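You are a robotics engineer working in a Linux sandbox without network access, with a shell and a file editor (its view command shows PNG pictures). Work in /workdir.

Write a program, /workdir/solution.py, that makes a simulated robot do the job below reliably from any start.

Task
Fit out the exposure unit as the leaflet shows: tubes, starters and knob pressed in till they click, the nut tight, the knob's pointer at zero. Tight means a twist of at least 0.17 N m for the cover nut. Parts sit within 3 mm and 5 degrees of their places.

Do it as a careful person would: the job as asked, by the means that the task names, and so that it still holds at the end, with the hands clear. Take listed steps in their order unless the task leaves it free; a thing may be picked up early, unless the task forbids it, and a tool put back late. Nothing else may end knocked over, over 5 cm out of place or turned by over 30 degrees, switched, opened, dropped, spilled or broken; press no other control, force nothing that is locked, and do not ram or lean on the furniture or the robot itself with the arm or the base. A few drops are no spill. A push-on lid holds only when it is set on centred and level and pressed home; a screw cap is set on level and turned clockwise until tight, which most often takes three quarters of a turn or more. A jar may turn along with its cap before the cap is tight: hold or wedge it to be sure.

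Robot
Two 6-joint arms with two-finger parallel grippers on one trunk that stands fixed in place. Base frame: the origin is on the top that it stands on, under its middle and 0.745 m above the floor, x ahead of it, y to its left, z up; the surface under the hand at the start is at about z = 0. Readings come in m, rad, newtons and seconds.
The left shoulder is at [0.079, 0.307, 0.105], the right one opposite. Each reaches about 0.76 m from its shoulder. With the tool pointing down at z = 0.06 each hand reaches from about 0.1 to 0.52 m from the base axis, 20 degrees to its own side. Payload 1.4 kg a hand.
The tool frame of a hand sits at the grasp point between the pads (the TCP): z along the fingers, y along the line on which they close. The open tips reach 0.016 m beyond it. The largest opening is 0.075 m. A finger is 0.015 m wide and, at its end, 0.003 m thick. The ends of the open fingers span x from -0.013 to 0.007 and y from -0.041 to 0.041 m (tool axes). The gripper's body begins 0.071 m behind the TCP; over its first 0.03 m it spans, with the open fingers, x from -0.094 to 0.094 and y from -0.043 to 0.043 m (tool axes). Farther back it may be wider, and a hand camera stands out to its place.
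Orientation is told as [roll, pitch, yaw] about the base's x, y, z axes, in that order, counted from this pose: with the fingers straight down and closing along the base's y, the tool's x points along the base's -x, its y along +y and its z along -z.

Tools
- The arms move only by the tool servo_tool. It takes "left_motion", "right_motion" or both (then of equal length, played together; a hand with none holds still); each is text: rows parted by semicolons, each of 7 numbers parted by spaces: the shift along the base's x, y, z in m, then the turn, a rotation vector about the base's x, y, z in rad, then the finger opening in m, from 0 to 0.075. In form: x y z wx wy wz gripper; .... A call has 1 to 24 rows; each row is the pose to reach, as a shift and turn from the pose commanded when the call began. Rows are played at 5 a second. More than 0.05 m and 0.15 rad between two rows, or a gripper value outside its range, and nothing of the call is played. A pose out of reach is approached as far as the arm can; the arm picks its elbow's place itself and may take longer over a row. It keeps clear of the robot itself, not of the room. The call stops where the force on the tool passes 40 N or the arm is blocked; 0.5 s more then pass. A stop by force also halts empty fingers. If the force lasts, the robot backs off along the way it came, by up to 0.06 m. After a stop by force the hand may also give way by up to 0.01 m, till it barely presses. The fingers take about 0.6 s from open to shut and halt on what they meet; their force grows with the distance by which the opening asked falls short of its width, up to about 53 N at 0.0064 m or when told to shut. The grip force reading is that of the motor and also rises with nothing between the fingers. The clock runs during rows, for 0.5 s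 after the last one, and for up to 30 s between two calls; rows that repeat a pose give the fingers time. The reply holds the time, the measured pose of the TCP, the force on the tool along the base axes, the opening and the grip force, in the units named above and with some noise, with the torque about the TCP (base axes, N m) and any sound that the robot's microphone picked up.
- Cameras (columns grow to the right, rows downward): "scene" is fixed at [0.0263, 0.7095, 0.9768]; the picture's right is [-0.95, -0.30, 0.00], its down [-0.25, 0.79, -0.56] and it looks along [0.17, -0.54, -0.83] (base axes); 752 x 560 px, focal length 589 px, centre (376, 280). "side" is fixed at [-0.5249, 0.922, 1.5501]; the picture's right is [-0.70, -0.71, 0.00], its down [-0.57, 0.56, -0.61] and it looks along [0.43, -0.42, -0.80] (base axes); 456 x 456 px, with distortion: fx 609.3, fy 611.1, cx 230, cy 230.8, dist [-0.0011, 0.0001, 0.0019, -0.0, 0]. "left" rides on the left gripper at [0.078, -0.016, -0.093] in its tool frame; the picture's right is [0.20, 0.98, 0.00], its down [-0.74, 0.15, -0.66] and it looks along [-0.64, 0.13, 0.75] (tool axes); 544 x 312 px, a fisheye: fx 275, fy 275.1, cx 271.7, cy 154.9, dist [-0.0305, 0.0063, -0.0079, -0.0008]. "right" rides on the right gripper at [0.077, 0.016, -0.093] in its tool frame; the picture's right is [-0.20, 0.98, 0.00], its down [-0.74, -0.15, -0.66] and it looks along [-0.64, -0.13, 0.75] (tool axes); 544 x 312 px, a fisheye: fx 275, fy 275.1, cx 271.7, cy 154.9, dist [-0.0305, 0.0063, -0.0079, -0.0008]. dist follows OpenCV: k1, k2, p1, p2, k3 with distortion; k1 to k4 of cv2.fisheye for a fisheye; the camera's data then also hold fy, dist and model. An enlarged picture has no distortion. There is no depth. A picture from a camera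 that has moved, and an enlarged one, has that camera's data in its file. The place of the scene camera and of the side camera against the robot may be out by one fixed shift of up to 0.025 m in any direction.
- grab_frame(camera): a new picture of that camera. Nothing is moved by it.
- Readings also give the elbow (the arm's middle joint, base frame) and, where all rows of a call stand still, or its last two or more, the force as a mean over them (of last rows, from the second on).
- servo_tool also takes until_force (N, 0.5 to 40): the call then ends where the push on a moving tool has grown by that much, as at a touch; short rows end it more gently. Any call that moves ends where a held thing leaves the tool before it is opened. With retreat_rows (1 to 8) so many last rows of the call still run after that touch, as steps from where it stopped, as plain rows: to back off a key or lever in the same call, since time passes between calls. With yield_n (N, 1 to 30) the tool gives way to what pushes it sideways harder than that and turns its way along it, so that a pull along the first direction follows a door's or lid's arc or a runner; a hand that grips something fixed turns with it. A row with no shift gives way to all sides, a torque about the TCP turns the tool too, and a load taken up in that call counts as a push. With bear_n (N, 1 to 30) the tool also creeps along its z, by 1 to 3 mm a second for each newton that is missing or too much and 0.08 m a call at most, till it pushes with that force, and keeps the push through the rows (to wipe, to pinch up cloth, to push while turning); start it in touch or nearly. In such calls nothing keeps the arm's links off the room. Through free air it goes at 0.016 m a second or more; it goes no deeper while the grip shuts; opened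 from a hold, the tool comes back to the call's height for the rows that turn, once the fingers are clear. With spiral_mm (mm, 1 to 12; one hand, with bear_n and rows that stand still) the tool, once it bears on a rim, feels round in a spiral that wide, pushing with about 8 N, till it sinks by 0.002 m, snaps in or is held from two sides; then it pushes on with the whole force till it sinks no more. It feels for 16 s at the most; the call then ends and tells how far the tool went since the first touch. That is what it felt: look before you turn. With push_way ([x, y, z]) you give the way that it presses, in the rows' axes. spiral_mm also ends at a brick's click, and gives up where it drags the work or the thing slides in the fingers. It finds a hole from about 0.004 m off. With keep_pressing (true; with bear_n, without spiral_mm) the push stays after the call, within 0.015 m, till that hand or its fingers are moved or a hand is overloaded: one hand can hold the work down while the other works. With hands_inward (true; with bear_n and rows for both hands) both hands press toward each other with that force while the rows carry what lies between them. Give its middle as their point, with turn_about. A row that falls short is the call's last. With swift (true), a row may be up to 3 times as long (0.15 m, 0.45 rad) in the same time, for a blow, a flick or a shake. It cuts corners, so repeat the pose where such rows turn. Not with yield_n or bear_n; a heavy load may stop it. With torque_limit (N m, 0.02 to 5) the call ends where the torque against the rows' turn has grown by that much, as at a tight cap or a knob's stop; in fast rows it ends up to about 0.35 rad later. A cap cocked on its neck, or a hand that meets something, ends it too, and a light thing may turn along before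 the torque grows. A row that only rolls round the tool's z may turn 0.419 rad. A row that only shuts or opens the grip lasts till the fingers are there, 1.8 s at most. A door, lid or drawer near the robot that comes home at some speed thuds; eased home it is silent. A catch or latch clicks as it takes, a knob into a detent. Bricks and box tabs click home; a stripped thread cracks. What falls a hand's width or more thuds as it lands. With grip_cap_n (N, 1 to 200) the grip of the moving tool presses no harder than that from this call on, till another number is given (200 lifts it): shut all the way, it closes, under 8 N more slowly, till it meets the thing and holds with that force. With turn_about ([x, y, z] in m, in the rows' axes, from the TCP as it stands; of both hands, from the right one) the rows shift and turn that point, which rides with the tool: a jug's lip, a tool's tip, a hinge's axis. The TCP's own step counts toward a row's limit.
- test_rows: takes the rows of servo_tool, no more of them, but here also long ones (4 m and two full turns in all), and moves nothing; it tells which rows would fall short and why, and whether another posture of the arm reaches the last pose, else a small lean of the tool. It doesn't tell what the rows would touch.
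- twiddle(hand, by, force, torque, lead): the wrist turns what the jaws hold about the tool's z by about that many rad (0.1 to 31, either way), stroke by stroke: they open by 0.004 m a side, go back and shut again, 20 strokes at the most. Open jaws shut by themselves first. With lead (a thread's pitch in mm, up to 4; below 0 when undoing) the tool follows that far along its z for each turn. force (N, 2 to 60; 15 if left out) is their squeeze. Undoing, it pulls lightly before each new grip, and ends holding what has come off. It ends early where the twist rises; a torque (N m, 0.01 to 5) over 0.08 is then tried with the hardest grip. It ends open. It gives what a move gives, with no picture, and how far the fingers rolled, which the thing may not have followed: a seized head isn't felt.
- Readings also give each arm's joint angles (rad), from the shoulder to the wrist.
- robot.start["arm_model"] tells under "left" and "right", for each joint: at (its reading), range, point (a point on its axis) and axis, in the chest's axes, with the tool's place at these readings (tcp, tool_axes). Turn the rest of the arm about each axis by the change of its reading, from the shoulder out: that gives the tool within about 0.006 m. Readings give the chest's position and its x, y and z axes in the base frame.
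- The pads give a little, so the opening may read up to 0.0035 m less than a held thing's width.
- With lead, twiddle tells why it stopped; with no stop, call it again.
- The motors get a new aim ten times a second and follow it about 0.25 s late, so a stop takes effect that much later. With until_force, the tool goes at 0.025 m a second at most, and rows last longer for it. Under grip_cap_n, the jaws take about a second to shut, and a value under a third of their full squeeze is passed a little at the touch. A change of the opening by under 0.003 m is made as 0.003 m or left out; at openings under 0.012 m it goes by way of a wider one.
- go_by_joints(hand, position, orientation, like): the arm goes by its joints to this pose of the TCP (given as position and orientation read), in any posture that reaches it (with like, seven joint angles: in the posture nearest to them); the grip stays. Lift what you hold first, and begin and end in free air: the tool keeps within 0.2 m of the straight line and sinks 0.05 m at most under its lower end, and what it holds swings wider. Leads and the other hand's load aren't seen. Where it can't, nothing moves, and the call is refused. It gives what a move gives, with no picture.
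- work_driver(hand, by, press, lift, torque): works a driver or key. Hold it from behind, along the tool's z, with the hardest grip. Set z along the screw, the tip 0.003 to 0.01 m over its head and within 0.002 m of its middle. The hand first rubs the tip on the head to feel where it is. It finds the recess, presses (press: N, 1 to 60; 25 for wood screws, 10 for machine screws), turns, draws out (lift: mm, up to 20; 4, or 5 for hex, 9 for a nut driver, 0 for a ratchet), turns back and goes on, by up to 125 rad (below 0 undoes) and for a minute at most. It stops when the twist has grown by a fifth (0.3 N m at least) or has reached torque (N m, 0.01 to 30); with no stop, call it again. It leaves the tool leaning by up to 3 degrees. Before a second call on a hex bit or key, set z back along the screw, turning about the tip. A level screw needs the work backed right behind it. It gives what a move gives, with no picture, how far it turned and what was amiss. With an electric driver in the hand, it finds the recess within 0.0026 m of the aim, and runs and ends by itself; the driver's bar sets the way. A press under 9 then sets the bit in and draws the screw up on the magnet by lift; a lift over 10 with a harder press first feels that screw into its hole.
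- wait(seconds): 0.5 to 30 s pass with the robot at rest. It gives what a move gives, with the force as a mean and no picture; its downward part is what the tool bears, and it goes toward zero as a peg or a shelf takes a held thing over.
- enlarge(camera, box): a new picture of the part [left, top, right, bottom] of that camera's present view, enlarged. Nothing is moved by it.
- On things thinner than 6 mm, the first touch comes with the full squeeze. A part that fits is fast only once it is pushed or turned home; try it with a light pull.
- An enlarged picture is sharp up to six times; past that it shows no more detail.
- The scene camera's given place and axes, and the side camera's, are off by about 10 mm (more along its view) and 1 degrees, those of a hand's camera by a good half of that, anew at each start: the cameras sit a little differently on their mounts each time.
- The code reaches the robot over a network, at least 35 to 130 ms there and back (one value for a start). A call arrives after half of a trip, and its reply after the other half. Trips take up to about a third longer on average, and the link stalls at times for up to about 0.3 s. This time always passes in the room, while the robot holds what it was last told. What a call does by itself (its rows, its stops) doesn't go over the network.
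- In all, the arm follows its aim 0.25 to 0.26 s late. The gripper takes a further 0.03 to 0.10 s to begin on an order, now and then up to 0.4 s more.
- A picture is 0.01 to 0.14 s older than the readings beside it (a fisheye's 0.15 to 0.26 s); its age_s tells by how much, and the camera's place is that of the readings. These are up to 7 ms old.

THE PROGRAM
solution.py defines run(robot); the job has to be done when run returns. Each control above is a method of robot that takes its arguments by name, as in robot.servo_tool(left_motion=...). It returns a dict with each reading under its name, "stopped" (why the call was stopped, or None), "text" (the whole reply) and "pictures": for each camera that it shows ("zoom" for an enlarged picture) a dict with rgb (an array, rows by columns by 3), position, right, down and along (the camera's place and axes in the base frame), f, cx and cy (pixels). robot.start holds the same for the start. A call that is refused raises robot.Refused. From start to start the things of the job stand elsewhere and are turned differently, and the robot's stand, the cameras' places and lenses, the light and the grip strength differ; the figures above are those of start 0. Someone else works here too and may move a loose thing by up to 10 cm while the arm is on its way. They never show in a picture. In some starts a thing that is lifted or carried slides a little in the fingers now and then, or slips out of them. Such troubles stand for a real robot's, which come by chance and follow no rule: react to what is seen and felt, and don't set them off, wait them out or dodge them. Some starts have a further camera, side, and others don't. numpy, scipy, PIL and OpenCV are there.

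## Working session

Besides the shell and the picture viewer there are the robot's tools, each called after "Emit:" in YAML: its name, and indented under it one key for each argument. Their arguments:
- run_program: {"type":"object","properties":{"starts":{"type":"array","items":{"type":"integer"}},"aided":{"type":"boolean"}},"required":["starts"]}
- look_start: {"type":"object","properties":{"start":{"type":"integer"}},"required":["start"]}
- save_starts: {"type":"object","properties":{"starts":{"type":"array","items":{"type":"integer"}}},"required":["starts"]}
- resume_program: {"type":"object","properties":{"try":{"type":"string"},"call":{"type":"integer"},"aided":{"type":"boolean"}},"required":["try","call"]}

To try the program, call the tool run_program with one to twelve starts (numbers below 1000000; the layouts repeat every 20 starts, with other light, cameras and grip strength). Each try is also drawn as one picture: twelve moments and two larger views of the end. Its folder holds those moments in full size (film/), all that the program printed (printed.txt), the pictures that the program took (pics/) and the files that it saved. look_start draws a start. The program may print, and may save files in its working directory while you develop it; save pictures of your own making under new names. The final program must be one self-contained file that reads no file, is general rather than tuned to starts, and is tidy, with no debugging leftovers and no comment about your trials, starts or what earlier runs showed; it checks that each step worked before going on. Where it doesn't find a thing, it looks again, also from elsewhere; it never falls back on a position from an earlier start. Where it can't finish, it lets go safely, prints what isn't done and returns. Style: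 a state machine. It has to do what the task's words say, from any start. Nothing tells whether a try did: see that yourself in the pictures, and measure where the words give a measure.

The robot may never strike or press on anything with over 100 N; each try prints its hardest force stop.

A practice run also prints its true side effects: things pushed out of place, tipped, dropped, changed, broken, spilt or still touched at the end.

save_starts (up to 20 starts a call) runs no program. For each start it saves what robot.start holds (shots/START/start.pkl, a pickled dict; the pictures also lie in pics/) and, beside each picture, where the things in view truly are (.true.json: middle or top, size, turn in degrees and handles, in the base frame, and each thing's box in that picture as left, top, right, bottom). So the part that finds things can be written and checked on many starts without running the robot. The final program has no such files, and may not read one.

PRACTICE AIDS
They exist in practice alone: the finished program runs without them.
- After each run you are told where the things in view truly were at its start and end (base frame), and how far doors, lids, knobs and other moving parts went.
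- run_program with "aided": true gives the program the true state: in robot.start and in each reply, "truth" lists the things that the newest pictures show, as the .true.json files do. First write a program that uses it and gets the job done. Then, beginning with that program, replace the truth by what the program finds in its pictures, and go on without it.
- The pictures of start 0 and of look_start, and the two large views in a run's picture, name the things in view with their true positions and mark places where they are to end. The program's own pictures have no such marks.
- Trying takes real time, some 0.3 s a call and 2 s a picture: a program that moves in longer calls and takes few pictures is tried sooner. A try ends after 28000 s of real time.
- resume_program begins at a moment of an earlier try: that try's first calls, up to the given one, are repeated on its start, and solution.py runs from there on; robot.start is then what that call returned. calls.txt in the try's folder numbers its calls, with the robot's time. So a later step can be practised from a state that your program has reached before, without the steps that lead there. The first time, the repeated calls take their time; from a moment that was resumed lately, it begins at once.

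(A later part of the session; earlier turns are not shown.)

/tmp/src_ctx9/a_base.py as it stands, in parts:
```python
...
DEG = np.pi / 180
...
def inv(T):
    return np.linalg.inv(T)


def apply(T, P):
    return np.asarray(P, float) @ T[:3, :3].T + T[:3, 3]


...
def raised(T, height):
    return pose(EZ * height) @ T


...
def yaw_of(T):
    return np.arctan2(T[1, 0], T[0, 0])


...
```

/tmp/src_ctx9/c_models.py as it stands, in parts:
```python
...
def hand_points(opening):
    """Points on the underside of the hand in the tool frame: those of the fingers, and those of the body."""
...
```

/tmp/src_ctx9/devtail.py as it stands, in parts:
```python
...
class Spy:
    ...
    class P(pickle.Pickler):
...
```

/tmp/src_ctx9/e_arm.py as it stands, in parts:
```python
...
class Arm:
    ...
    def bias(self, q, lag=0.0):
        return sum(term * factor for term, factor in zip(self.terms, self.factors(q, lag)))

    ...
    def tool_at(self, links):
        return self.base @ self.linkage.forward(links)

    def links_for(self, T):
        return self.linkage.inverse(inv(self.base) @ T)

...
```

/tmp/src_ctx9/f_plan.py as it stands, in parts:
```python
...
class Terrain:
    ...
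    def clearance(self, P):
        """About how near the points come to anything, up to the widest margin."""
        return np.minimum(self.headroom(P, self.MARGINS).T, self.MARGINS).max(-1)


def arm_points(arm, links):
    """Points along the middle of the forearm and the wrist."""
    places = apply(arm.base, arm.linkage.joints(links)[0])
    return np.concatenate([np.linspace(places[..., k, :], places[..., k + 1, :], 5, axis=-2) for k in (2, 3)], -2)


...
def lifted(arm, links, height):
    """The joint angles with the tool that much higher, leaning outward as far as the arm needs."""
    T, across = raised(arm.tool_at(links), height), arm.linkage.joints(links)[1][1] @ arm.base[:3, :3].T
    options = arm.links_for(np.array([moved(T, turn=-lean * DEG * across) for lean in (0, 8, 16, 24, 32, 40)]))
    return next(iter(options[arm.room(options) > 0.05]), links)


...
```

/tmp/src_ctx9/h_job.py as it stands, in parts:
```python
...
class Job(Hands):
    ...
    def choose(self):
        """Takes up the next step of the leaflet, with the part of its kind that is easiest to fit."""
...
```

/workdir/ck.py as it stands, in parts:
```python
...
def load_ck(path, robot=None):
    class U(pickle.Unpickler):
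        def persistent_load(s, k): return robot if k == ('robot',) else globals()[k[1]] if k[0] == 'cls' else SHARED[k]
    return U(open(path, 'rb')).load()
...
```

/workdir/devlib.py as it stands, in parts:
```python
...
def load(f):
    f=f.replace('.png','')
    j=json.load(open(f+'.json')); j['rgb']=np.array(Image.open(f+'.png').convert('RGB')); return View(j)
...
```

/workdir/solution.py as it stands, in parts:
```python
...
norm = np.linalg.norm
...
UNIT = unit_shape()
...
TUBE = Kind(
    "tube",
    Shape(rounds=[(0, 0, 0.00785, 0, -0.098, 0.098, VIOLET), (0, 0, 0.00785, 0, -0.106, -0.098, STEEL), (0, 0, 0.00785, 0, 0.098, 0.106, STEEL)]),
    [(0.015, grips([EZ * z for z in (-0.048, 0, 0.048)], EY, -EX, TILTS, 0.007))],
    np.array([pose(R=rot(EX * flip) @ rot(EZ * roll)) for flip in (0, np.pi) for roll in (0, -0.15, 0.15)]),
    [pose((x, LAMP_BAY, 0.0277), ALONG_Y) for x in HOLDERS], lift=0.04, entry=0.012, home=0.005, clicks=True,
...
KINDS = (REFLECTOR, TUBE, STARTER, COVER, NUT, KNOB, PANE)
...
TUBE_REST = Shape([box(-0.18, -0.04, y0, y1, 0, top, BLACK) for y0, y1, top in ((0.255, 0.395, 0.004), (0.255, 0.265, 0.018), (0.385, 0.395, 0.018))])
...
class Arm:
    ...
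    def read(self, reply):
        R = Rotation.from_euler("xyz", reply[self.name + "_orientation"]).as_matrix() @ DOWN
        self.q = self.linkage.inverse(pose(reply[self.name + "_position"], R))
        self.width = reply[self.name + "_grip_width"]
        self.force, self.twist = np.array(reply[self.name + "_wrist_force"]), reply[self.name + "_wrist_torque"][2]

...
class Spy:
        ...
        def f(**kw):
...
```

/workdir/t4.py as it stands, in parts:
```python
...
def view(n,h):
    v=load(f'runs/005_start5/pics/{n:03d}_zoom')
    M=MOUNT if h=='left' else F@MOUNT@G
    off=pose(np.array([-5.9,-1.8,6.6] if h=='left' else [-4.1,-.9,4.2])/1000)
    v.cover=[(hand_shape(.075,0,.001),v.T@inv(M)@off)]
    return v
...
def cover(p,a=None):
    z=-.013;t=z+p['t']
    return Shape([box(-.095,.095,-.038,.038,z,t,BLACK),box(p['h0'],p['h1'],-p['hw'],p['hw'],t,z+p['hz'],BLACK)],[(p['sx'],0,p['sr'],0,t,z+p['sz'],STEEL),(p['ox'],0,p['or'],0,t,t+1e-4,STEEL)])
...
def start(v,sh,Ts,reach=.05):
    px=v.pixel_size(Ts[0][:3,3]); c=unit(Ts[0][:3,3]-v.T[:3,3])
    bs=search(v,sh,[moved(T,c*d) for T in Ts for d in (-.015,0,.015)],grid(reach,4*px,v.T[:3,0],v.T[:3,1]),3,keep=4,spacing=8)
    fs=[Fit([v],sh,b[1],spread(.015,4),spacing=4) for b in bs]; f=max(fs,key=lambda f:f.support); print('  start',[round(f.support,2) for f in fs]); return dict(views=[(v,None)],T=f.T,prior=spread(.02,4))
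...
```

```bash
cd /workdir; grep -E "STATE|MARKS|TROUBLE|RESULT|NOTE|HOLD|GROPE|TEXT|PUSH" runs/015_start57/log.txt | cut -c1-190 | sed -n 1,150p
```

```text
[0] STATE set_up t 0 cpu 1
[30] STATE survey t 77 cpu 19
[36]  NOTE nut (-184.8 -342.6 8.0) up 1.00 sup 0.79 shown 1.00 truth-est (-0.2 2.6 -0.0) yaw 92.0 tilt 0
[37]  NOTE starter (-81.7 -288.3 10.6) up 0.00 sup 0.86 shown 1.00 truth-est (-0.3 0.3 0.4) yaw -143.0 tilt 90
[38]  NOTE starter (-67.3 -400.1 10.6) up 0.00 sup 0.77 shown 1.00 truth-est (-1.7 1.1 0.4) yaw 44.0 tilt 90
[39]  NOTE starter (-84.1 -329.5 17.0) up 1.00 sup 0.80 shown 1.00 truth-est (-0.9 0.5 1.0) yaw -90.0 tilt 0
[42]  NOTE knob (-139.7 -387.3 9.0) up 1.00 sup 0.80 shown 1.00 truth-est (0.7 2.3 -0.0) yaw -67.0 tilt 0
[43]  NOTE starter (-56.9 -442.3 10.6) up 0.00 sup 0.71 shown 1.00 truth-est (-0.1 2.3 0.4) yaw -5.0 tilt 90
[47]  NOTE reflector (106.2 -439.3 12.0) up 1.00 sup 0.82 shown 0.92 truth-est (-1.2 2.3 -0.0) yaw 145.0 tilt 0
[50]  NOTE timer cover (61.2 -217.2 13.0) up 1.00 sup 0.63 shown 0.97 truth-est (-1.2 0.2 -0.0) yaw -90.0 tilt 0
[52]  NOTE tube (-94.1 328.1 19.1) up 0.00 sup 0.81 shown 1.00 truth-est (2.1 -3.1 -0.1) yaw -90.0 tilt 0
[52]  NOTE tube (-58.0 326.0 19.1) up -0.00 sup 0.81 shown 0.97 truth-est (2.0 -1.0 -0.1) yaw -90.0 tilt 0
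[52]  NOTE tube (-130.3 327.9 19.1) up 0.00 sup 0.82 shown 1.00 truth-est (2.3 -2.9 -0.1) yaw -90.0 tilt 0
[52]  NOTE tube (-166.7 326.1 19.2) up 0.00 sup 0.88 shown 0.86 truth-est (2.7 -1.1 -0.2) yaw -90.0 tilt 0
[54]  NOTE pane (81.3 338.8 9.0) up 1.00 sup 0.78 shown 0.93 truth-est (0.7 -2.8 -0.0) yaw -90.0 tilt 0
[54] STATE choose t 182 cpu 81
[54] STATE fetch t 182 cpu 82 reflector right cost 8.7 (106.2 -439.3 12.0) -> (-205.7 -179.6 12.0) grip (0.0 -18.1 9.7) z [ 0.2673  0.0672 -0.9613]
[67]   TEXT servo_tool {} stopped in row 6 (right hand): the held thing left the tool; the commanded pose is now the measured one ['stopped in row 6 (right hand): the held thing left the too
[67] TROUBLE Trouble('the right arm was stopped: stopped in row 6 (right hand): the held thing left the tool; the commanded pose is now the measured one')
[67] STATE recover t 210 cpu 84
[70] STATE take_bearings t 215 cpu 84
[73] STATE survey t 222 cpu 85
[77]  NOTE reflector (110.6 -435.8 12.0) up 1.00 sup 0.73 shown 0.94 truth-est (-1.6 -1.2 -0.0) yaw 145.0 tilt 0
[77] STATE choose t 233 cpu 87
[77] STATE fetch t 233 cpu 88 reflector right cost 8.9 (110.6 -435.8 12.0) -> (-203.1 -185.9 12.0) grip (0.0 -18.1 9.7) z [ 0.2487  0.1188 -0.9613]
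[88]   HOLD  grip (-0.3 -0.8 0.5)(-0.2 0.1 0.2) truth-est (-2.1 0.3 -0.3) yaw 145.0 tilt 0
[88] STATE shift t 255 cpu 91
[93]   GROPE  F [-0.8  0.4  5.1]
[96] STATE choose t 276 cpu 93
[96] STATE fetch t 276 cpu 93 reflector left cost 0.7 (-202.1 -185.8 12.0) -> (0.0 41.0 18.0) grip (0.0 1.0 9.9) z [ 0.     -0.1392 -0.9903]
[108]   TEXT servo_tool {} stopped in row 6 (left hand): the held thing left the tool; the commanded pose is now the measured one ['stopped in row 6 (left hand): the held thing left the tool
[108] TROUBLE Trouble('the left arm was stopped: stopped in row 6 (left hand): the held thing left the tool; the commanded pose is now the measured one')
[108] STATE recover t 303 cpu 94
[111] STATE take_bearings t 308 cpu 94
[115] STATE survey t 319 cpu 95
[117]  NOTE reflector (-203.1 -189.8 13.2) up 1.00 sup 0.75 shown 0.93 truth-est (1.1 0.8 -1.2) yaw -155.0 tilt 4
[117] STATE choose t 322 cpu 98
[117] STATE fetch t 322 cpu 98 reflector left cost 0.8 (-203.1 -189.8 13.2) -> (0.0 41.0 18.0) grip (0.0 1.9 9.7) z [ 0.     -0.2756 -0.9613]
[127]   HOLD (-203.3 -231.1 35.5)(1.5 -3.8 -65.0) grip (0.2 -0.0 -0.7)(-0.4 -0.1 -0.2) truth-est (1.3 1.1 -1.5) yaw -155.0 tilt 4
[127] STATE seat t 346 cpu 102
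[132]   HOLD (-0.7 -0.5 69.4)(-0.2 0.3 0.1) grip (0.1 0.1 -0.7)(-0.3 0.0 -0.2) truth-est (0.7 0.5 -0.4) yaw -90.0 tilt 1
[134]   HOLD (4.2 1.2 58.3)(0.3 -4.1 0.2) grip (0.1 0.2 -0.7)(-0.4 -0.0 -0.2) truth-est (0.8 -0.2 -0.3) yaw -90.0 tilt 4
[137]   GROPE (-1.0 -0.9 0.5)(0.2 0.2 -0.0) F [-0.6 -1.8  1.6]
[137] STATE release t 379 cpu 107
[140] STATE check t 384 cpu 107
[142]  RESULT reflector truth-est (0.0 -1.0 0.0) yaw -90.0 tilt 0
[142] STATE choose t 384 cpu 108
[142] STATE fetch t 384 cpu 108 tube left cost 0.5 (-130.3 327.9 19.1) -> (-29.0 41.0 27.7) grip (8.9 0.0 1.3) z [ 0.148  -0.1392 -0.9791]
[154]   HOLD (-99.5 286.5 32.3)(-0.4 -0.0 -0.1) grip (-1.6 -0.1 -0.3)(-0.0 -0.1 -0.0) truth-est (0.5 -2.5 -2.0) yaw -90.0 tilt 1
[154] STATE seat t 408 cpu 110
[160]   HOLD (0.2 -0.6 40.2)(-0.5 -0.0 -0.0) grip (-1.4 -0.2 -0.3)(-0.1 0.4 -0.1) truth-est (-0.2 0.6 -0.9) yaw 90.0 tilt 16
[162]   HOLD (-0.2 6.1 18.2)(2.6 0.0 -0.0) grip (-1.6 -0.2 -0.3)(-0.1 0.3 -0.1) truth-est (0.2 0.9 0.1) yaw 90.0 tilt 17
[164]   GROPE (0.1 -2.1 0.3)(0.3 -0.0 0.0) F [-1.5 -1.9  7.3]
[164] STATE press t 433 cpu 112
[165]   TEXT servo_tool {} None ['heard: snap']
[165]   PUSH 12 (1.0 -1.0 0.8)(0.3 0.0 0.1) F [-0.8 -1.4 19. ]
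[166]   PUSH 18 (0.1 -0.5 -1.3)(0.5 -0.0 0.1) F [-1.7 -0.9 21.8]
[167]   PUSH 0 (-0.5 -0.9 0.5)(0.1 -0.0 0.0) F [-1.5 -1.8  8.1]
[167] STATE release t 439 cpu 112
[170] STATE check t 444 cpu 112
[172]  RESULT tube truth-est (-0.0 -0.0 0.3) yaw 90.0 tilt 16
[172] STATE choose t 444 cpu 113
[172] STATE fetch t 444 cpu 113 tube left cost 0.2 (-94.1 328.1 19.1) -> (67.0 41.0 27.7) grip (8.9 0.0 1.3) z [ 0.148  -0.1392 -0.9791]
[185]   HOLD (-158.9 283.6 31.4)(-0.5 -0.0 -0.3) grip (-0.3 -0.0 -0.7)(-0.1 -0.1 -0.0) truth-est (-0.1 -1.6 -2.1) yaw -90.0 tilt 0
[185] STATE seat t 469 cpu 115
[192]   MARKS tube (0.0 -30.0 0.2)(0.0 0.0 0.0)
[192]   HOLD (0.4 -30.6 40.2)(-0.3 0.0 0.0) grip (-0.3 -0.1 29.3)(-0.2 0.0 -0.0) truth-est (-0.4 30.6 -0.9) yaw 90.0 tilt 17
[194]   MARKS tube (-0.5 -20.0 -0.5)(0.0 0.0 0.0)
[194]   HOLD (-3.1 -36.4 23.1)(1.4 -0.0 -1.5) grip (-0.8 -0.0 49.3)(0.1 -1.7 -0.0) truth-est (1.1 50.4 0.2) yaw 89.0 tilt 17
[196]   GROPE (-1.5 -33.9 11.2)(-5.5 0.0 -3.1) F [-0.6 -8.3  8.8]
[203]   HOLD (2.7 -9.3 24.0)(17.1 0.0 2.7) grip (-2.2 0.2 60.9)(-0.0 -19.0 0.3) truth-est (-2.7 60.3 17.3) yaw 93.0 tilt 22
[204] TROUBLE Trouble('something holds the left hand back')
[204] STATE recover t 515 cpu 119
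[213]   GROPE (-230.4 -214.0 -19.3)(0.2 0.0 64.4) F [-3.3  0.8  5.2]
[216] STATE take_bearings t 541 cpu 121
[219] STATE survey t 546 cpu 121
[224]  NOTE tube (-219.6 -143.4 2.6) up -0.04 sup 0.76 shown 1.00 truth-est (-0.4 -5.6 3.4) yaw 154.0 tilt 47
[224] STATE choose t 559 cpu 123
[224] STATE fetch t 559 cpu 123 tube left cost 0.5 (-166.7 326.1 19.2) -> (67.0 41.0 27.7) grip (9.0 0.0 0.0) z [ 0.1494 -0.     -0.9888]
[237]   HOLD (-231.9 285.1 31.5)(-0.4 0.0 0.0) grip (-0.8 -0.0 -0.8)(0.3 0.3 -0.0) truth-est (-0.1 -1.1 -1.2) yaw -90.0 tilt 2
[237] STATE seat t 584 cpu 125
[242]   HOLD (-0.8 0.9 39.5)(0.6 0.0 0.3) grip (-0.9 -0.1 -0.8)(0.1 0.7 -0.0) truth-est (0.8 -0.9 -0.2) yaw -90.0 tilt 3
[244]   HOLD (-0.3 6.2 20.3)(2.4 0.0 -0.0) grip (-0.7 -0.1 -0.9)(0.1 0.7 -0.0) truth-est (0.3 -0.2 -0.0) yaw -90.0 tilt 4
[246]   GROPE (0.3 -0.8 0.5)(-0.2 0.0 -0.1) F [-0.3 -0.9  1.9]
[246] STATE press t 604 cpu 127
[247]   TEXT servo_tool {} None ['heard: snap']
[247]   PUSH 12 (1.5 0.9 0.8)(-0.3 0.0 0.0) F [-1.1 -0.5 18.8]
[248]   PUSH 18 (0.7 0.9 -0.3)(-0.5 0.0 0.0) F [-0.9 -0.3 21.9]
[249]   PUSH 0 (-0.2 0.7 0.5)(-0.4 -0.0 -0.0) F [-0.8 -0.1  4.6]
[249] STATE release t 610 cpu 127
[252] STATE check t 615 cpu 127
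[254]  RESULT tube truth-est (0.0 -0.0 0.3) yaw -90.0 tilt 3
[254] STATE choose t 615 cpu 127
[254] STATE fetch t 615 cpu 128 tube left cost 0.4 (-58.0 326.0 19.1) -> (29.0 41.0 27.7) grip (8.9 0.0 1.3) z [ 0.     -0.1392 -0.9903]
[265]   HOLD (-85.5 282.9 30.7)(-0.5 0.0 0.0) grip (0.5 -0.0 -0.4)(-0.1 0.1 -0.0) truth-est (0.5 -0.9 -1.4) yaw -90.0 tilt 2
[265] STATE seat t 634 cpu 129
[272]   MARKS tube (0.0 -30.0 0.1)(0.0 0.0 0.0)
[272]   HOLD (1.1 -29.9 42.5)(-0.2 -0.0 0.1) grip (0.3 -0.1 29.6)(-0.2 0.2 -0.0) truth-est (-0.1 30.9 -1.2) yaw 90.0 tilt 7
[274]   MARKS tube (-0.2 -8.0 -0.2)(0.0 0.0 0.0)
[274]   HOLD (-3.4 -24.3 23.4)(1.6 0.0 -1.1) grip (-0.0 0.0 37.3)(-0.1 -1.8 0.0) truth-est (1.4 38.3 -0.1) yaw 89.0 tilt 6
[276]   GROPE (-2.2 -22.8 8.7)(-3.8 -0.0 -1.1) F [-1.1 -6.2  9.9]
[280]   GROPE (3.1 -22.4 10.0)(-4.7 -0.0 -0.9) F [ 2.3 -5.1  5. ]
[287]   HOLD (0.7 -12.7 27.3)(16.4 0.0 0.1) grip (-1.9 0.1 52.2)(-0.2 -18.1 0.2) truth-est (37.3 12.7 -27.0) yaw -90.0 tilt 3
[288] TROUBLE Trouble('something holds the left hand back')
[288] STATE recover t 699 cpu 134
[297]   GROPE (-183.4 168.0 -18.5)(-0.4 0.0 84.0) F [-0.3 -1.1  5.5]
[300] STATE take_bearings t 723 cpu 136
[304] STATE survey t 731 cpu 136
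[309]  NOTE tube (-204.9 217.1 4.7) up 0.02 sup 0.69 shown 0.97 truth-est (-2.1 -3.1 2.3) yaw 174.0 tilt 4
[309] STATE choose t 745 cpu 140
[309] STATE fetch t 745 cpu 140 tube left cost 1.1 (-204.9 217.1 4.7) -> (29.0 41.0 27.7) grip (8.9 -0.0 -46.7) z [ 0.     -0.1392 -0.9903]
[320]   HOLD (-238.0 173.6 19.8)(-6.7 0.0 84.0) grip (-1.9 0.3 -1.0)(-0.6 -0.7 -0.0) truth-est (2.0 -1.6 0.5) yaw 174.0 tilt 4
[320] STATE seat t 764 cpu 143
[327]   HOLD (0.5 1.3 40.0)(0.7 0.0 -0.4) grip (-2.5 0.1 -1.0)(-0.3 -0.9 -0.0) truth-est (0.5 1.7 -0.7) yaw -91.0 tilt 1
[329]   HOLD (-0.1 -6.5 20.5)(-2.2 -0.0 -0.2) grip (-2.6 0.1 -1.0)(-0.3 -1.0 0.0) truth-est (0.1 1.5 -0.2) yaw -90.0 tilt 3
[331]   GROPE (-0.1 -1.5 1.2)(0.0 -0.0 -0.0) F [-0.7 -1.3  3.6]
[331] STATE press t 795 cpu 144
[332]   TEXT servo_tool {} None ['heard: snap']
[332]   PUSH 12 (1.0 -3.4 0.3)(-0.1 -0.0 -0.2) F [ 0.3  0.3 17.8]
[333]   PUSH 18 (1.4 -3.2 0.3)(-0.0 -0.0 -0.2) F [-1.2  1.3 22.3]
[334]   PUSH 0 (0.0 -2.9 -0.2)(0.0 0.0 -0.1) F [-1.2 -0.1  4.7]
[334] STATE release t 801 cpu 144
[337] STATE check t 806 cpu 144
[339]  RESULT tube truth-est (-0.0 -0.0 0.3) yaw -90.0 tilt 1
[339] STATE choose t 806 cpu 146
[339] STATE fetch t 806 cpu 146 tube left cost 0.8 (-219.6 -143.4 2.6) -> (-67.0 41.0 27.7) grip (9.0 0.0 0.0) z [ 0.  0. -1.]
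[350]   HOLD (-153.6 -188.3 17.2)(-4.1 0.0 64.2) grip (-0.4 0.2 -0.3)(-0.3 0.9 0.0) truth-est (-1.4 0.3 0.1) yaw 154.0 tilt 47
[350] STATE seat t 826 cpu 148
[355]   MARKS tube (0.0 -30.0 0.2)(0.0 0.0 0.0)
[355]   HOLD (0.2 -30.2 40.9)(-0.3 -0.0 0.1) grip (-0.4 0.3 -30.2)(-0.4 0.9 0.0) truth-est (-0.2 31.2 0.4) yaw 90.0 tilt 47
[357]   MARKS tube (-0.7 -24.0 0.4)(0.0 0.0 0.0)
[357]   HOLD (-2.4 -41.6 22.2)(-1.0 -0.0 -1.6) grip (-0.7 0.3 -54.6)(0.7 2.0 0.1) truth-est (1.4 55.6 0.1) yaw 89.0 tilt 46
[359]   GROPE (-1.4 -38.1 13.5)(-8.8 -0.0 -1.4) F [  0.1 -12.2  13.9]
[366]   MARKS tube (0.4 -28.2 -10.1)(0.0 0.0 0.0)
[366]   HOLD (1.4 -40.0 11.0)(19.7 0.0 0.7) grip (-3.7 -0.3 -99.3)(0.3 21.5 -0.5) truth-est (36.6 40.0 -10.7) yaw 90.0 tilt 16
[367] TROUBLE Trouble('something holds the left hand back')
[367] STATE recover t 866 cpu 152
[375]   GROPE (-90.6 154.8 -17.5)(1.1 0.0 -83.1) F [-0.8 -0.2  3.4]
[378] STATE take_bearings t 892 cpu 155
[382] STATE survey t 900 cpu 155
[414]   MARKS tube (0.2 14.0 -0.3)(0.0 0.0 0.0)
[414]  NOTE tube (27.5 40.5 32.4) up -0.02 sup 0.94 shown 0.85 truth-est (1.5 0.5 -4.4) yaw -90.0 tilt 1
[414] STATE choose t 1000 cpu 179
[414] STATE fetch t 1000 cpu 179 tube left cost 1.7 (27.5 40.5 32.4) -> (-67.0 41.0 27.7) grip (8.7 0.0 45.5) z [-0.1436 -0.2756 -0.9505]
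[417]   MARKS tube (-0.3 -30.0 0.8)(0.0 0.0 0.0)
[420]   MARKS tube (0.4 30.0 -0.7)(0.0 0.0 0.0)
[426]   TEXT servo_tool {} None ['heard: pop']
[427]   MARKS tube (-0.5 -29.0 1.0)(0.0 0.0 0.0)
[427]   HOLD (94.2 -27.6 44.8)(-2.1 0.0 -0.9) grip (-0.7 0.4 27.7)(0.3 -0.5 0.1) truth-est (1.8 28.6 -4.5) yaw -90.0 tilt 0
[427] STATE seat t 1028 cpu 180
```

```bash
cd /workdir; nproc; free -g; ls runs/015_start57 | grep -v -E "^f0|^ck_"; head -8 runs/015_start57/calls.txt | cut -c1-200; ls runs/015_start57/pics | head -12; cat runs/015_start57/pics/002*.json; python3 -c "
import pickle
t=pickle.load(open('runs/015_start57/trace.pkl','rb')); print(t[0]['text']); print(t[0]['kw'])"; df -h /workdir | tail -1
```

```text
2
               total        used        free      shared  buff/cache   available
Mem:               3           0           3           0           0           3
Swap:              0           0           0
calls.txt
film
film.png
log.txt
pics
printed.txt
solution.py
trace.pkl
1 3.5 s servo_tool
2 3.6 s enlarge
3 7.1 s servo_tool
4 7.2 s enlarge
5 12.2 s servo_tool
6 12.3 s grab_frame
7 23.1 s servo_tool
8 23.2 s grab_frame
000_left.json
000_left.png
000_right.json
000_right.png
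000_scene.json
000_scene.png
000_side.json
000_side.png
002_zoom.json
002_zoom.png
005_zoom.json
005_zoom.png
{"position": [0.1274, 0.3459, 0.236], "right": [-0.8368, 0.5449, -0.0537], "down": [0.2443, 0.4594, 0.854], "along": [0.4899, 0.7015, -0.5175], "f": 430.7, "cx": 293.2, "cy": 259.1, "age_s": 0.218}t: 3.5
left_position: [0.1865, 0.4311, 0.1712]
left_orientation: [0.009, -0.312, 0.798]
left_wrist_force: [1.9, -0.5, 1.6]
left_mean force: [1.7, 0.08, 1.67]
left_wrist_torque: [-0.07, -0.03, 0.05]
left_grip_width: 0.075
left_grip_force: 0.1
left_joint angles: [-0.796, -0.44, 0.0, 1.97, 1.297, 1.58, 0.002]
left_elbow: [-0.005, 0.234, 0.3441]
right_position: [0.3984, -0.2943, 0.1218]
right_orientation: [0.01, 0.019, -0.01]
right_wrist_force: [0.3, -0.9, 0.0]
right_mean force: [0.06, -0.23, -0.05]
right_wrist_torque: [0.02, -0.02, 0.0]
right_grip_width: 0.075
right_grip_force: 0.1
right_joint angles: [0.009, 0.452, 0.0, 1.285, 1.424, 1.56, 0.019]
right_elbow: [0.195, -0.299, 0.343]
left joints allow a turn about the tool's z of: [2.269, -2.269]
chest position: [0.0001, 0.0, 0.1049]
chest axes: [[1.0, 0.0, 0.0], [0.0, 1.0, 0.0], [0.0, 0.0, 1.0]]
{'left_motion': '-0.00734 0.01643 0.01007 0.00049 -0.03721 0.04952 0.07500; -0.02358 0.04473 0.02204 0.02215 -0.06713 0.11321 0.07500; -0.04286 0.06786 0.03280 0.02994 -0.09790 0.19438 0.07500; -0.06519 0.08874 0.04211 0.04090 -0.12944 0.27903 0.07500; -0.09034 0.10685 0.04973 0.05547 -0.16173 0.36764 0.07500; -0.11675 0.12113 0.05521 0.07331 -0.19335 0.45665 0.07500; -0.14351 0.13150 0.05850 0.09432 -0.22392 0.54535 0.07500; -0.16970 0.13838 0.05965 0.11893 -0.25463 0.63365 0.07500; -0.19526 0.14174 0.05869 0.14636 -0.28289 0.72151 0.07500; -0.20740 0.14216 0.05750 0.16038 -0.29720 0.76613 0.07500; -0.21353 0.14232 0.05679 0.16930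 -0.30383 0.78705 0.07500; -0.21353 0.14232 0.05679 0.16930 -0.30383 0.78705 0.07500; -0.21353 0.14232 0.05679 0.16930 -0.30383 0.78705 0.07500; -0.21353 0.14232 0.05679 0.16930 -0.30383 0.78705 0.07500'}
/dev/vda        252G  4.2G   77G   6% /
```

Emit:
save_starts:
  starts: [45,48,49,50,51,53,54,56,57,58]

```text
shots/45: start.pkl, pics/000_scene.true.json, pics/000_right.true.json, pics/000_left.true.json, pics/000_side.true.json
shots/48: start.pkl, pics/000_scene.true.json, pics/000_right.true.json, pics/000_left.true.json, pics/000_side.true.json
shots/49: start.pkl, pics/000_scene.true.json, pics/000_right.true.json, pics/000_left.true.json, pics/000_side.true.json
shots/50: start.pkl, pics/000_scene.true.json, pics/000_right.true.json, pics/000_left.true.json, pics/000_side.true.json
shots/51: start.pkl, pics/000_scene.true.json, pics/000_right.true.json, pics/000_left.true.json, pics/000_side.true.json
shots/53: start.pkl, pics/000_scene.true.json, pics/000_right.true.json, pics/000_left.true.json, pics/000_side.true.json
shots/54: start.pkl, pics/000_scene.true.json, pics/000_right.true.json, pics/000_left.true.json, pics/000_side.true.json
shots/56: start.pkl, pics/000_scene.true.json, pics/000_right.true.json, pics/000_left.true.json, pics/000_side.true.json
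shots/57: start.pkl, pics/000_scene.true.json, pics/000_right.true.json, pics/000_left.true.json, pics/000_side.true.json
shots/58: start.pkl, pics/000_scene.true.json, pics/000_right.true.json, pics/000_left.true.json, pics/000_side.true.json
```

```bash
cd /workdir; cat > rp.py <<'EOF'
# replay a recorded run with the program that made it; HOOK file is exec'd in its namespace first
import sys, os, pickle, glob, json, re, ast
import numpy as np
from PIL import Image
class End(BaseException): pass
class Replay:
    class Refused(Exception): pass
    def __init__(s, run, last=10**9):
        s.run = run; s.start = pickle.load(open('/workdir/shots/%d/start.pkl' % int(run.split('start')[-1]), 'rb'))
        s.trace = {e['n']: e for e in pickle.load(open(run + '/trace.pkl', 'rb'))}
        s.files = sorted([f for f in glob.glob(run + '/pics/*.png') if not os.path.basename(f).startswith('000')], key=lambda f: int(os.path.basename(f).split('_')[0]))
        s.n = s.k = 0; s.last = last; s.warned = False
        s.calls = [l.split()[3] for l in open(run + '/calls.txt') if l[0].isdigit()]
    def step(s, name):
        s.n += 1
        if s.n > s.last or s.n > len(s.calls): raise End
        if s.calls[s.n - 1] != name: print('DIVERGED', s.n, name); raise End
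    def servo_tool(s, **kw):
        s.step('servo_tool'); e = s.trace[s.n]; r = dict(text=e['text'], stopped=e['stopped'])
        if kw != e['kw'] and not s.warned: print('differs from', s.n); s.warned = True
        for l in e['text'].split('\n'):
            k, _, v = l.partition(': ')
            try: r[k] = ast.literal_eval(v)
            except Exception: pass
        return r
    def pic(s, name):
        s.step(name); f = s.files[s.k]; s.k += 1
        d = json.load(open(f[:-4] + '.json')); d['rgb'] = np.array(Image.open(f).convert('RGB'))
        return dict(text='', stopped=None, pictures={f[:-4].split('_')[-1]: d})
    def grab_frame(s, **kw): return s.pic('grab_frame')
    def enlarge(s, **kw): return s.pic('enlarge')
if __name__ == '__main__':
    run = os.path.abspath(sys.argv[1]); hook = open(sys.argv[2]).read(); last = int(sys.argv[3]) if len(sys.argv) > 3 else 10**9
    out = '/tmp/rp/' + os.path.basename(run); os.makedirs(out, exist_ok=True); os.chdir(out)
    ns = dict(__name__='__main__', RUN=run); exec(open(run + '/solution.py').read(), ns); exec(hook, ns)
    try: ns['run'](Replay(run, last))
    except End: pass
EOF
cat > /tmp/hook_tube.py <<'EOF'
save_ck = lambda *a: None
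overlay = lambda view, *a, **k: view.rgb[:8,:8]
_pr = put_right
def put_right(view, kind, T, others):
    T2 = _pr(view, kind, T, others)
    if kind is TUBE:
        import inspect
        who = inspect.stack()[1].function
        def nm(sh): return 'UNIT' if sh is UNIT else 'REST' if sh is TUBE_REST else [i for i, k in enumerate(KINDS) if k.shape is sh][0]
        arm = min(STATE['job'].arms, key=lambda a: norm((a.tool @ a.mount - view.T)[:3, 3]))
        pickle.dump(dict(n=STATE['n'], who=who, rgb=view.rgb, VT=view.T, f=view.f, c=view.c, k=view.k, tool=view.cover[0][1], width=arm.width, gains=arm.gains, T=T, T2=T2, others=[(nm(s), t) for s, t in others]), open('tube_%04d_%d.pkl' % (STATE['n'], len(os.listdir('.'))), 'wb'))
    return T2
import os
EOF
export OMP_NUM_THREADS=1; time python3 rp.py runs/015_start58 /tmp/hook_tube.py 160; diff <(grep -E "NOTE|MARKS" /tmp/rp/015_start58/log.txt | cut -c1-60) <(grep -E "NOTE|MARKS" runs/015_start58/log.txt | cut -c1-60) | head
```

```text
Setback: something holds the left hand back.
Setback: the tube does not go in.
Setback: something holds the left hand back.
22a23,49
> [168]   MARKS tube (-0.5 9.0 0.5)(0.0 0.0 0.0)
> [168]  NOTE tube (40.3 77.2 32.5) up 0.06 sup 0.62 shown 0.9
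> [198]   MARKS tube (-0.0 30.0 0.2)(0.0 0.0 0.0)
> [201]   MARKS tube (0.0 30.0 -0.0)(0.0 0.0 0.0)
> [205]   MARKS tube (0.0 8.0 -0.1)(0.0 0.0 0.0)
> [230]  NOTE tube (80.5 87.1 45.1) up 0.03 sup 0.64 shown 0.9
> [234]   MARKS tube (-1.2 -9.8 -1.4)(0.0 0.0 0.0)
> [234]  NOTE tube (79.0 90.9 43.6) up 0.14 sup 0.80 shown 0.9
> [250]  NOTE tube (85.9 94.0 36.3) up 0.15 sup 0.74 shown 0.9
real	1m43.906s
user	1m42.267s
sys	0m1.548s
```

```bash
cd /workdir; export OMP_NUM_THREADS=1; rm -rf /tmp/rp; (for s in 58 57 50 45 51 54 49 56 53; do echo $s; done | xargs -P2 -I{} python3 rp.py runs/015_start{} /tmp/hook_tube.py 440 >/tmp/rp.out 2>&1 &) ; grep -v -E "^\[[0-9]+\]   fit" runs/015_start48/log.txt | cut -c1-200 | sed -n 1,110p
```

```text
[0] STATE set_up t 0 cpu 1
[5]  LOOK (0.0 0.0 30.0) left
[7]  LOOK (0.0 0.0 30.0) left
[10]  LOOK (0.0 -80.0 30.0) left
[14]  LOOK (0.0 -80.0 30.0) left
[19]  LOOK (0.0 0.0 30.0) right
[23]  LOOK (0.0 -80.0 30.0) right
[27]  LOOK (0.0 -80.0 30.0) right
[29] STATE survey t 73 cpu 18
[32]  LOOK (-130.0 -270.0 10.0) left
[34]  NOTE knob (-145.1 -375.9 9.0) up 1.00 sup 0.89 shown 1.00 truth-est (0.1 0.9 -0.0) yaw -160.0 tilt 0
[35]  NOTE nut (-193.3 -225.2 8.9) up 0.99 sup 0.88 shown 1.00 truth-est (1.3 0.2 -0.9) yaw 163.0 tilt 0
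[36]  NOTE starter (-91.5 -220.4 10.6) up 0.00 sup 0.73 shown 1.00 truth-est (0.5 -0.6 0.4) yaw 163.0 tilt 90
[37]  NOTE starter (-84.8 -382.9 17.0) up 1.00 sup 0.83 shown 1.00 truth-est (-0.2 -0.1 1.0) yaw -90.0 tilt 0
[38]  NOTE starter (-85.0 -328.4 17.0) up 1.00 sup 0.83 shown 1.00 truth-est (-0.0 -0.6 1.0) yaw -90.0 tilt 0
[38]   LEADS [('reflector', '(86.5 -434.0)')]
[41]  LOOK (-110.0 -470.0 10.0) right
[43]  NOTE starter (-125.9 -446.1 10.6) up 0.00 sup 0.87 shown 1.00 truth-est (-1.1 4.1 0.4) yaw -46.0 tilt 90
[44]  LOOK (120.0 -410.0 10.0) right
[45]  NOTE reflector (87.4 -435.8 12.0) up 1.00 sup 0.84 shown 0.91 truth-est (-0.4 2.8 -0.0) yaw -108.0 tilt 0
[46]  LOOK (50.0 -230.0 10.0) right
[47]  NOTE timer cover (61.7 -218.2 13.0) up 1.00 sup 0.61 shown 1.00 truth-est (-1.7 1.2 -0.0) yaw -90.0 tilt 0
[50]  LOOK (-110.0 330.0 10.0) left
[51]  NOTE tube (-57.1 325.4 19.1) up -0.00 sup 0.87 shown 0.96 truth-est (1.1 -0.4 -0.1) yaw -90.0 tilt 0
[51]  NOTE tube (-93.0 327.2 19.1) up 0.00 sup 0.88 shown 1.00 truth-est (1.0 -2.2 -0.1) yaw -90.0 tilt 0
[51]  NOTE tube (-129.1 327.4 19.1) up 0.00 sup 0.89 shown 0.95 truth-est (1.1 -2.4 -0.1) yaw -90.0 tilt 0
[51]  NOTE tube (-166.0 354.8 10.7) up -0.01 sup 0.87 shown 0.82 truth-est (2.0 -29.8 8.3) yaw -90.0 tilt 0
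[52]  LOOK (130.0 380.0 10.0) left
[53]   LEADS [('pane', '(164.4 385.7)'), ('pane', '(164.4 385.7)')]
[55]  LOOK (-180.0 0.0 10.0) right
[58]  LOOK (164.4 385.7 10.0) left
[59]  NOTE pane (165.1 386.4 9.0) up 1.00 sup 0.67 shown 0.76 truth-est (-1.1 -2.4 -0.0) yaw -121.0 tilt 0
[59] STATE choose t 199 cpu 86
[59] STATE fetch t 199 cpu 87 reflector right cost 6.4 (87.4 -435.8 12.0) -> (0.0 41.0 18.0) grip (0.0 -43.7 8.9) z [ 0.      0.5299 -0.848 ]
[63]   fingers right (np.float64(0.018000000000000002),) width 0.0180 0.0 moved (2.4 -0.4 0.3)(-0.1 -0.6 -0.0)
[64]   slide right (-3.4 -2.0 -28.4)(-1.4 0.2 0.2) left (0.3 1.8 -0.1)(0.1 -0.1 0.4) F [ 0.5 -0.1  1.4]
[66]   slide right (-0.4 2.6 -20.0)(0.4 -0.1 0.1) left (0.2 -0.3 0.4)(-0.2 -0.2 0.1) F [ 0.3 -0.9  1.8]
[66]   home right (0.2 -0.3 0.4)(-0.2 -0.2 0.1) -> (0.2 -0.3 0.4)(-0.2 -0.2 0.1) in 0
[67]   fingers right (0, 200) width 0.0054 56.1 moved (0.5 0.2 -0.4)(0.1 -0.2 0.1)
[68]   slide right (0.0 0.0 40.0)(0.0 0.0 0.0) left (-2.6 -1.3 -2.1)(-0.1 0.3 0.2) F [ 0.2 -0.5 -2.6]
[69]   HOLD (88.4 -476.4 35.5)(-0.6 -0.4 -18.2) grip (0.1 0.8 -0.2)(0.3 0.1 0.0) truth-est (0.6 3.4 -1.5) yaw -108.0 tilt 0
[69] STATE seat t 221 cpu 91
[75]   HOLD (2.0 2.1 73.4)(0.6 -0.3 -0.1) grip (0.0 1.0 -0.1)(0.3 -0.1 -0.1) truth-est (-0.0 -0.1 -0.4) yaw -90.0 tilt 1
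[76]   slide right (-4.3 -2.0 -14.5)(-0.6 4.2 0.2) left (2.4 -4.4 -5.0)(-1.2 -0.1 -0.7) F [-4.7 -4.5 -3.1]
[77]   HOLD (-6.8 4.5 64.3)(1.3 4.1 0.6) grip (-0.0 0.9 -0.2)(0.2 0.0 0.1) truth-est (-0.2 -0.5 -0.3) yaw -89.0 tilt 4
[77] TROUBLE Trouble('the right arm cannot reach there')
[77] STATE recover t 239 cpu 95
[85]   slide right (1.3 0.3 -21.3)(0.5 -1.0 0.2) left (0.9 -1.4 1.5)(-0.1 -0.3 0.0) F [ 0.1  1.4 -0.3]
[86]   GROPE (88.9 -476.3 -5.3)(0.1 -0.1 -18.2) F [-0.1  1.1  0.3]
[88]   fingers right (0.0174,) width 0.0175 0.1 moved (0.1 -0.3 0.1)(0.0 0.0 -0.0)
[89] STATE take_bearings t 269 cpu 98
[92]  LOOK (0.0 0.0 30.0) left
[93] STATE survey t 281 cpu 99
[97]   fingers right (0.075,) width 0.0746 0.0 moved (0.2 -0.2 0.2)(0.0 -0.0 0.2)
[97]  LOOK (88.9 -435.3 10.0) right
[98]  NOTE reflector (88.0 -435.2 12.0) up 1.00 sup 0.74 shown 0.94 truth-est (2.0 3.2 -0.0) yaw -108.0 tilt 0
[98] STATE choose t 293 cpu 100
[98] STATE fetch t 293 cpu 102 reflector right cost 8.8 (88.0 -435.2 12.0) -> (-228.7 -69.3 12.0) grip (0.0 -2.8 9.4) z [-0.0675  0.4011 -0.9135]
[101]   fingers right (np.float64(0.018000000000000002),) width 0.0185 0.0 moved (-0.4 -0.3 0.2)(0.0 0.1 0.0)
[102]   slide right (2.0 -0.7 -29.6)(-0.3 -0.7 0.4) left (0.7 1.5 -0.6)(0.3 -0.3 0.4) F [-0.3  0.4  1.5]
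[104]   slide right (0.2 2.4 -20.3)(0.6 -0.3 0.3) left (0.5 1.8 -0.4)(0.1 -0.0 0.0) F [ 0.  -0.1  1.7]
[108]   home right (0.5 1.8 -0.4)(0.1 -0.0 0.0) -> (1.1 1.4 1.1)(0.3 -0.4 -0.1) in 4
[109]   fingers right (0, 200) width 0.0054 56.3 moved (0.3 -0.0 0.3)(0.0 -0.1 -0.0)
[110]   slide right (0.0 0.0 40.0)(0.0 0.0 0.0) left (-1.4 -0.1 -1.3)(-0.3 0.5 -0.1) F [-0.7  0.5 -2.5]
[111]   HOLD  grip (0.1 -2.3 -1.5)(-0.1 0.1 0.2) truth-est (0.0 3.8 -1.6) yaw -108.0 tilt 0
[111] STATE shift t 314 cpu 105
[111] TROUBLE Trouble('the right arm has no free way')
[111] STATE recover t 314 cpu 111
[116]   slide right (1.8 -1.0 -24.0)(-0.0 -0.2 0.3) left (0.5 -1.1 1.2)(-0.4 -0.7 -0.0) F [0.1 0.  0. ]
[117]   GROPE  F [4.  0.  1.4]
[119]   fingers right (0.0174,) width 0.0175 0.0 moved (0.0 -0.7 0.0)(-0.0 -0.0 -0.2)
[120] STATE take_bearings t 341 cpu 115
[122]  LOOK (0.0 0.0 30.0) left
[123] STATE survey t 350 cpu 115
[126]   fingers right (0.075,) width 0.0750 0.1 moved (1.3 0.1 0.3)(0.4 -0.2 -0.2)
[126]  LOOK (88.6 -435.4 10.0) right
[127]  NOTE reflector (87.5 -436.0 12.0) up 1.00 sup 0.73 shown 0.94 truth-est (1.5 4.0 -0.0) yaw -108.0 tilt 0
[127] STATE choose t 360 cpu 118
[127] STATE fetch t 360 cpu 119 reflector right cost 8.8 (87.5 -436.0 12.0) -> (-217.9 -96.3 12.0) grip (0.0 -17.2 9.4) z [-0.004   0.4067 -0.9135]
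[130]   fingers right (np.float64(0.018000000000000002),) width 0.0179 0.1 moved (1.2 0.3 -0.0)(-0.0 -0.4 0.2)
[131]   slide right (1.5 1.8 -29.0)(0.4 -0.2 -0.2) left (1.2 0.7 1.3)(-0.2 -0.5 0.4) F [-0.5  0.1  1.6]
[133]   slide right (1.2 0.6 -19.0)(-0.4 -0.3 0.3) left (0.1 2.1 0.6)(0.1 -0.5 0.5) F [ 0.7 -0.1  2.7]
[137]   home right (0.1 2.1 0.6)(0.1 -0.5 0.5) -> (0.4 -0.5 -0.8)(-0.2 -0.5 0.0) in 4
[138]   fingers right (0, 200) width 0.0054 55.8 moved (0.1 -0.0 0.3)(-0.0 0.0 -0.0)
[139]   slide right (0.0 0.0 40.0)(0.0 0.0 0.0) left (-1.3 0.7 -0.4)(0.3 0.4 0.1) F [ 0.3 -1.  -3.1]
[140]   HOLD  grip (-0.1 -0.1 0.5)(0.2 -0.2 0.1) truth-est (-0.1 4.3 -1.8) yaw -108.0 tilt 0
[140] STATE shift t 385 cpu 123
[140] TROUBLE Trouble('the right arm has no free way')
[140] STATE recover t 385 cpu 132
[145]   slide right (0.4 -1.8 -22.8)(-0.2 -0.2 -0.2) left (0.1 2.5 -0.9)(0.2 0.1 0.2) F [-0.7  1.   0. ]
[146]   GROPE  F [ 0.1 -0.5  2.5]
[148]   fingers right (0.0174,) width 0.0175 0.0 moved (-0.0 0.2 0.1)(0.0 0.0 0.1)
[149] STATE take_bearings t 416 cpu 137
[152]  LOOK (0.0 0.0 30.0) left
[153] STATE survey t 427 cpu 138
[157]   fingers right (0.075,) width 0.0748 0.1 moved (0.8 0.1 0.8)(0.2 -0.1 -0.2)
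[157]  LOOK (88.0 -438.1 10.0) right
[158]  NOTE reflector (86.5 -437.8 12.0) up 1.00 sup 0.87 shown 0.97 truth-est (2.5 4.8 -0.0) yaw -108.0 tilt 0
[158] STATE choose t 441 cpu 142
[158] STATE fetch t 441 cpu 144 reflector right cost 8.9 (86.5 -437.8 12.0) -> (-215.7 -109.8 12.0) grip (0.0 38.1 9.7) z [ 0.0108  0.2754 -0.9613]
[163]   fingers right (np.float64(0.018000000000000002),) width 0.0179 0.0 moved (0.1 0.1 -2.3)(-0.1 0.3 0.4)
[164]   slide right (3.2 2.7 -26.1)(0.3 -1.2 0.2) left (0.1 1.4 -0.4)(-0.2 -0.0 0.3) F [-0.1 -0.2  1. ]
[166]   slide right (0.6 0.8 -20.4)(-0.1 0.1 0.4) left (-0.0 -1.7 -1.6)(-0.3 0.3 -0.3) F [-1.1  0.1  0.7]
[170]   home right (-0.0 -1.7 -1.6)(-0.3 0.3 -0.3) -> (-3.1 -0.4 -1.1)(0.5 0.8 -0.1) in 4
[171]   fingers right (0, 200) width 0.0054 55.6 moved (-0.1 0.1 0.1)(0.1 0.1 0.0)
[172]   slide right (0.0 0.0 40.0)(0.0 0.0 0.0) left (-2.3 0.7 -0.6)(0.0 0.5 -0.2) F [ 0.9  0.3 -2.5]
[173]   HOLD  grip (0.3 0.8 1.0)(-0.1 -0.2 0.2) truth-est (0.9 3.8 -1.5) yaw -108.0 tilt 1
[173] STATE shift t 471 cpu 147
[173] TROUBLE Trouble('the right arm has no free way')
[173] STATE recover t 471 cpu 155
```

```bash
cd /workdir; cat tr.py; ls runs/015_start48/ck_* | head -20; cat > /tmp/t48.py <<'EOF'
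exec(open('/workdir/ck.py').read())
job, name, st = load_ck('/workdir/runs/015_start48/ck_0098_choose.pkl')
job.choose(); m = job.move; arm = m.arm; part = job.part
print(m.cost, m.end[:3,3], yaw_of(m.end)/DEG, 'base', arm.base[:3,3])
def setlinks(arm, links): arm.q = links - arm.bias(links); arm.aim = arm.q.copy()
setlinks(arm, arm.links_for(raised(m.start @ m.grip, 0.04))); arm.held, arm.grip, arm.width = part, inv(m.grip), 0.006
goal = arm.links_for(raised(m.end, 0.03) @ m.grip)
print(arm.links, goal)
terrain = job.terrain(arm, part)
fingers, body = hand_points(arm.width)
for l in [goal, *[lifted(arm, goal, h) for h in (0.015, 0.03, 0.05, 0.08, 0.12)]]:
    T = arm.tool_at(l); print(T[:3,3], [terrain.clearance(apply(T, P)) for P in (fingers, body, apply(arm.grip, part.kind.cloud))], terrain.clearance(arm_points(arm, l)))
print()
for k in np.linspace(0,1,11):
    l = lifted(arm, arm.links, .05)*(1-k) + k*lifted(arm, goal, .05)
    T = arm.tool_at(l); print(T[:3,3], [terrain.clearance(apply(T, P)) for P in (fingers, body, apply(arm.grip, part.kind.cloud))], terrain.clearance(arm_points(arm, l)))
top = terrain.maps[0].reshape(terrain.SIZE); im = cv2.applyColorMap(np.clip((top+0.01)*1500,0,255).astype(np.uint8), cv2.COLORMAP_VIRIDIS)
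def px(P): return np.rint((P[..., :2] - terrain.CORNER) / terrain.CELL).astype(int)[..., ::-1]
for k in np.linspace(0,1,5):
    l = lifted(arm, arm.links, .05)*(1-k) + k*lifted(arm, goal, .05); T = arm.tool_at(l)
    cv2.polylines(im, [cv2.convexHull(px(apply(T@arm.grip, part.kind.cloud)).astype(np.int32))], True, (255,255,255))
    cv2.polylines(im, [px(arm_points(arm, l)).astype(np.int32)], False, (0,0,255))
cv2.imwrite('/tmp/a.png', im[::-1, ::-1])
EOF
python3 /tmp/t48.py
```

```text
exec(open('/workdir/tp.py').read().split("if __name__")[0])
SKIP=[STARTER,TUBE] if os.environ.get('BIG') else []
for n in map(int,sys.argv[1:]):
    U,parts=truth_parts(json.load(open(f'/workdir/shots/{n}/pics/000_scene.true.json'))['things'])
    b=Job(Fake(n)); b.parts=[Part(k,T,KNOWN) for k,T in parts]
    def put(a,links): a.q=links-a.bias(links); a.q=links-a.bias(a.q); a.aim=a.q.copy()
    for a in b.arms: a.base=pose(-U); put(a,a.parked)
    line='%2d'%n
    for kind in KINDS:
        if kind in SKIP:
            for part,s in zip([p for p in b.parts if p.kind is kind],kind.seats): part.T=s; part.seat=s
            continue
        line+=' | '+kind.name[:3]
        for part in [p for p in b.parts if p.kind is kind]:
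            line+=' '
            for step in range(4):
                try:
                    m=Move(b.arms,[b.terrain(a,part) for a in b.arms],kind,kind.tidy(part.T),[s for s in kind.seats if not any(p.seat is s for p in b.parts)])
                    a=m.arm; put(b.other(a),b.other(a).parked); line+=a.name[0].upper()
                    g=a.links_for(raised(m.start@m.grip,0.05)); w=route(a,b.terrain(a),g)
                    put(a,a.links_for(raised(m.start@m.grip,0.04))); a.held=part; a.grip=inv(m.grip); a.width=m.width
                    g=a.links_for(raised(m.end,kind.lift-kind.drop if m.seat is not None else .03)@m.grip); w=route(a,b.terrain(a,part),g)
                    hi=max(a.tool_at(np.linspace(p,q,9))[:,2,3].max() for p,q in zip([a.links]+w,w))
                    line+='%d/%d/%.0f'%(hi*100,len(w),1000*min(b.terrain(a,part).clearance(apply_all(a.tool_at(np.linspace(p,q,20)),apply(a.grip,kind.cloud))).min() for p,q in zip([a.links]+w,w))); put(a,g); a.held=None
                except Trouble as e: line+='!!'+str(e)[-14:]; a.held=None; part.T=kind.seats[0]; break
                part.T=m.end
                if m.seat is not None: part.seat=m.seat; part.T=raised(m.end,-kind.drop); break
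                if kind.round and m.end[2,2]>0.9: part.T=kind.resting(np.eye(3),*m.end[:2,3],0 if (m.end[0,3]>-0.195 and abs(m.end[1,3])<0.47) else TABLE)
    print(line,flush=True)
runs/015_start48/ck_0059_choose.pkl
runs/015_start48/ck_0069_seat.pkl
runs/015_start48/ck_0098_choose.pkl
runs/015_start48/ck_0127_choose.pkl
runs/015_start48/ck_0158_choose.pkl
runs/015_start48/ck_0189_choose.pkl
runs/015_start48/ck_0214_choose.pkl
runs/015_start48/ck_0243_choose.pkl
runs/015_start48/ck_0268_choose.pkl
runs/015_start48/ck_0293_choose.pkl
runs/015_start48/ck_0318_choose.pkl
runs/015_start48/ck_0337_finish.pkl
8.604928607284803 [-0.2094 -0.0982  0.012 ] -0.9229670441693646 base [-0.3649 -0.1477 -0.0132]
[ 0.0442  0.4944  1.4142  1.1509  1.303  -1.2134] [ 1.2962  0.2841  1.7357  0.8524  1.4793 -0.2693]
[-0.2094 -0.1002  0.0517] [np.float64(0.034694820601651744), np.float64(0.024), np.float64(-0.2577435684203977)] 0.05
[-0.2094 -0.1002  0.0667] [np.float64(0.04969482060165038), np.float64(0.024), np.float64(-0.2427435684203852)] 0.05
[-0.2094 -0.1002  0.0817] [np.float64(0.05), np.float64(0.024), np.float64(-0.2277435684203851)] 0.05
[-0.2094 -0.1002  0.1017] [np.float64(0.05), np.float64(0.024), np.float64(-0.2077435684203853)] 0.05
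[-0.2094 -0.1002  0.1317] [np.float64(0.05), np.float64(0.024), np.float64(-0.17774356842038525)] 0.05
[-0.2094 -0.1002  0.1717] [np.float64(0.05), np.float64(0.024), np.float64(-0.1377435684203853)] 0.05

[ 0.0873 -0.437   0.1117] [np.float64(0.05), np.float64(0.05), np.float64(0.05)] 0.05
[ 0.0785 -0.3891  0.1114] [np.float64(0.05), np.float64(0.05), np.float64(0.05)] 0.05
[ 0.0641 -0.3427  0.111 ] [np.float64(0.05), np.float64(0.05), np.float64(0.05)] 0.05
[ 0.0442 -0.2987  0.1103] [np.float64(0.05), np.float64(0.05), np.float64(0.024)] 0.05
[ 0.0193 -0.2575  0.1095] [np.float64(0.05), np.float64(0.05), np.float64(0.024)] 0.05
[-0.0102 -0.2199  0.1086] [np.float64(0.039331385899605706), np.float64(0.05), np.float64(0.017800502918834962)] 0.05
[-0.044  -0.1863  0.1074] [np.float64(0.03542745969774663), np.float64(0.05), np.float64(0.01700899227229019)] 0.05
[-0.0814 -0.1572  0.1062] [np.float64(0.03415618633802353), np.float64(0.05), np.float64(0.017118544244050043)] 0.05
[-0.1219 -0.1329  0.1048] [np.float64(0.032761763544049846), np.float64(0.05), np.float64(0.016988309757959993)] 0.05
[-0.1648 -0.1138  0.1033] [np.float64(0.05), np.float64(0.05), np.float64(0.024)] 0.05
[-0.2094 -0.1002  0.1017] [np.float64(0.05), np.float64(0.024), np.float64(-0.2077435684203853)] 0.05
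```

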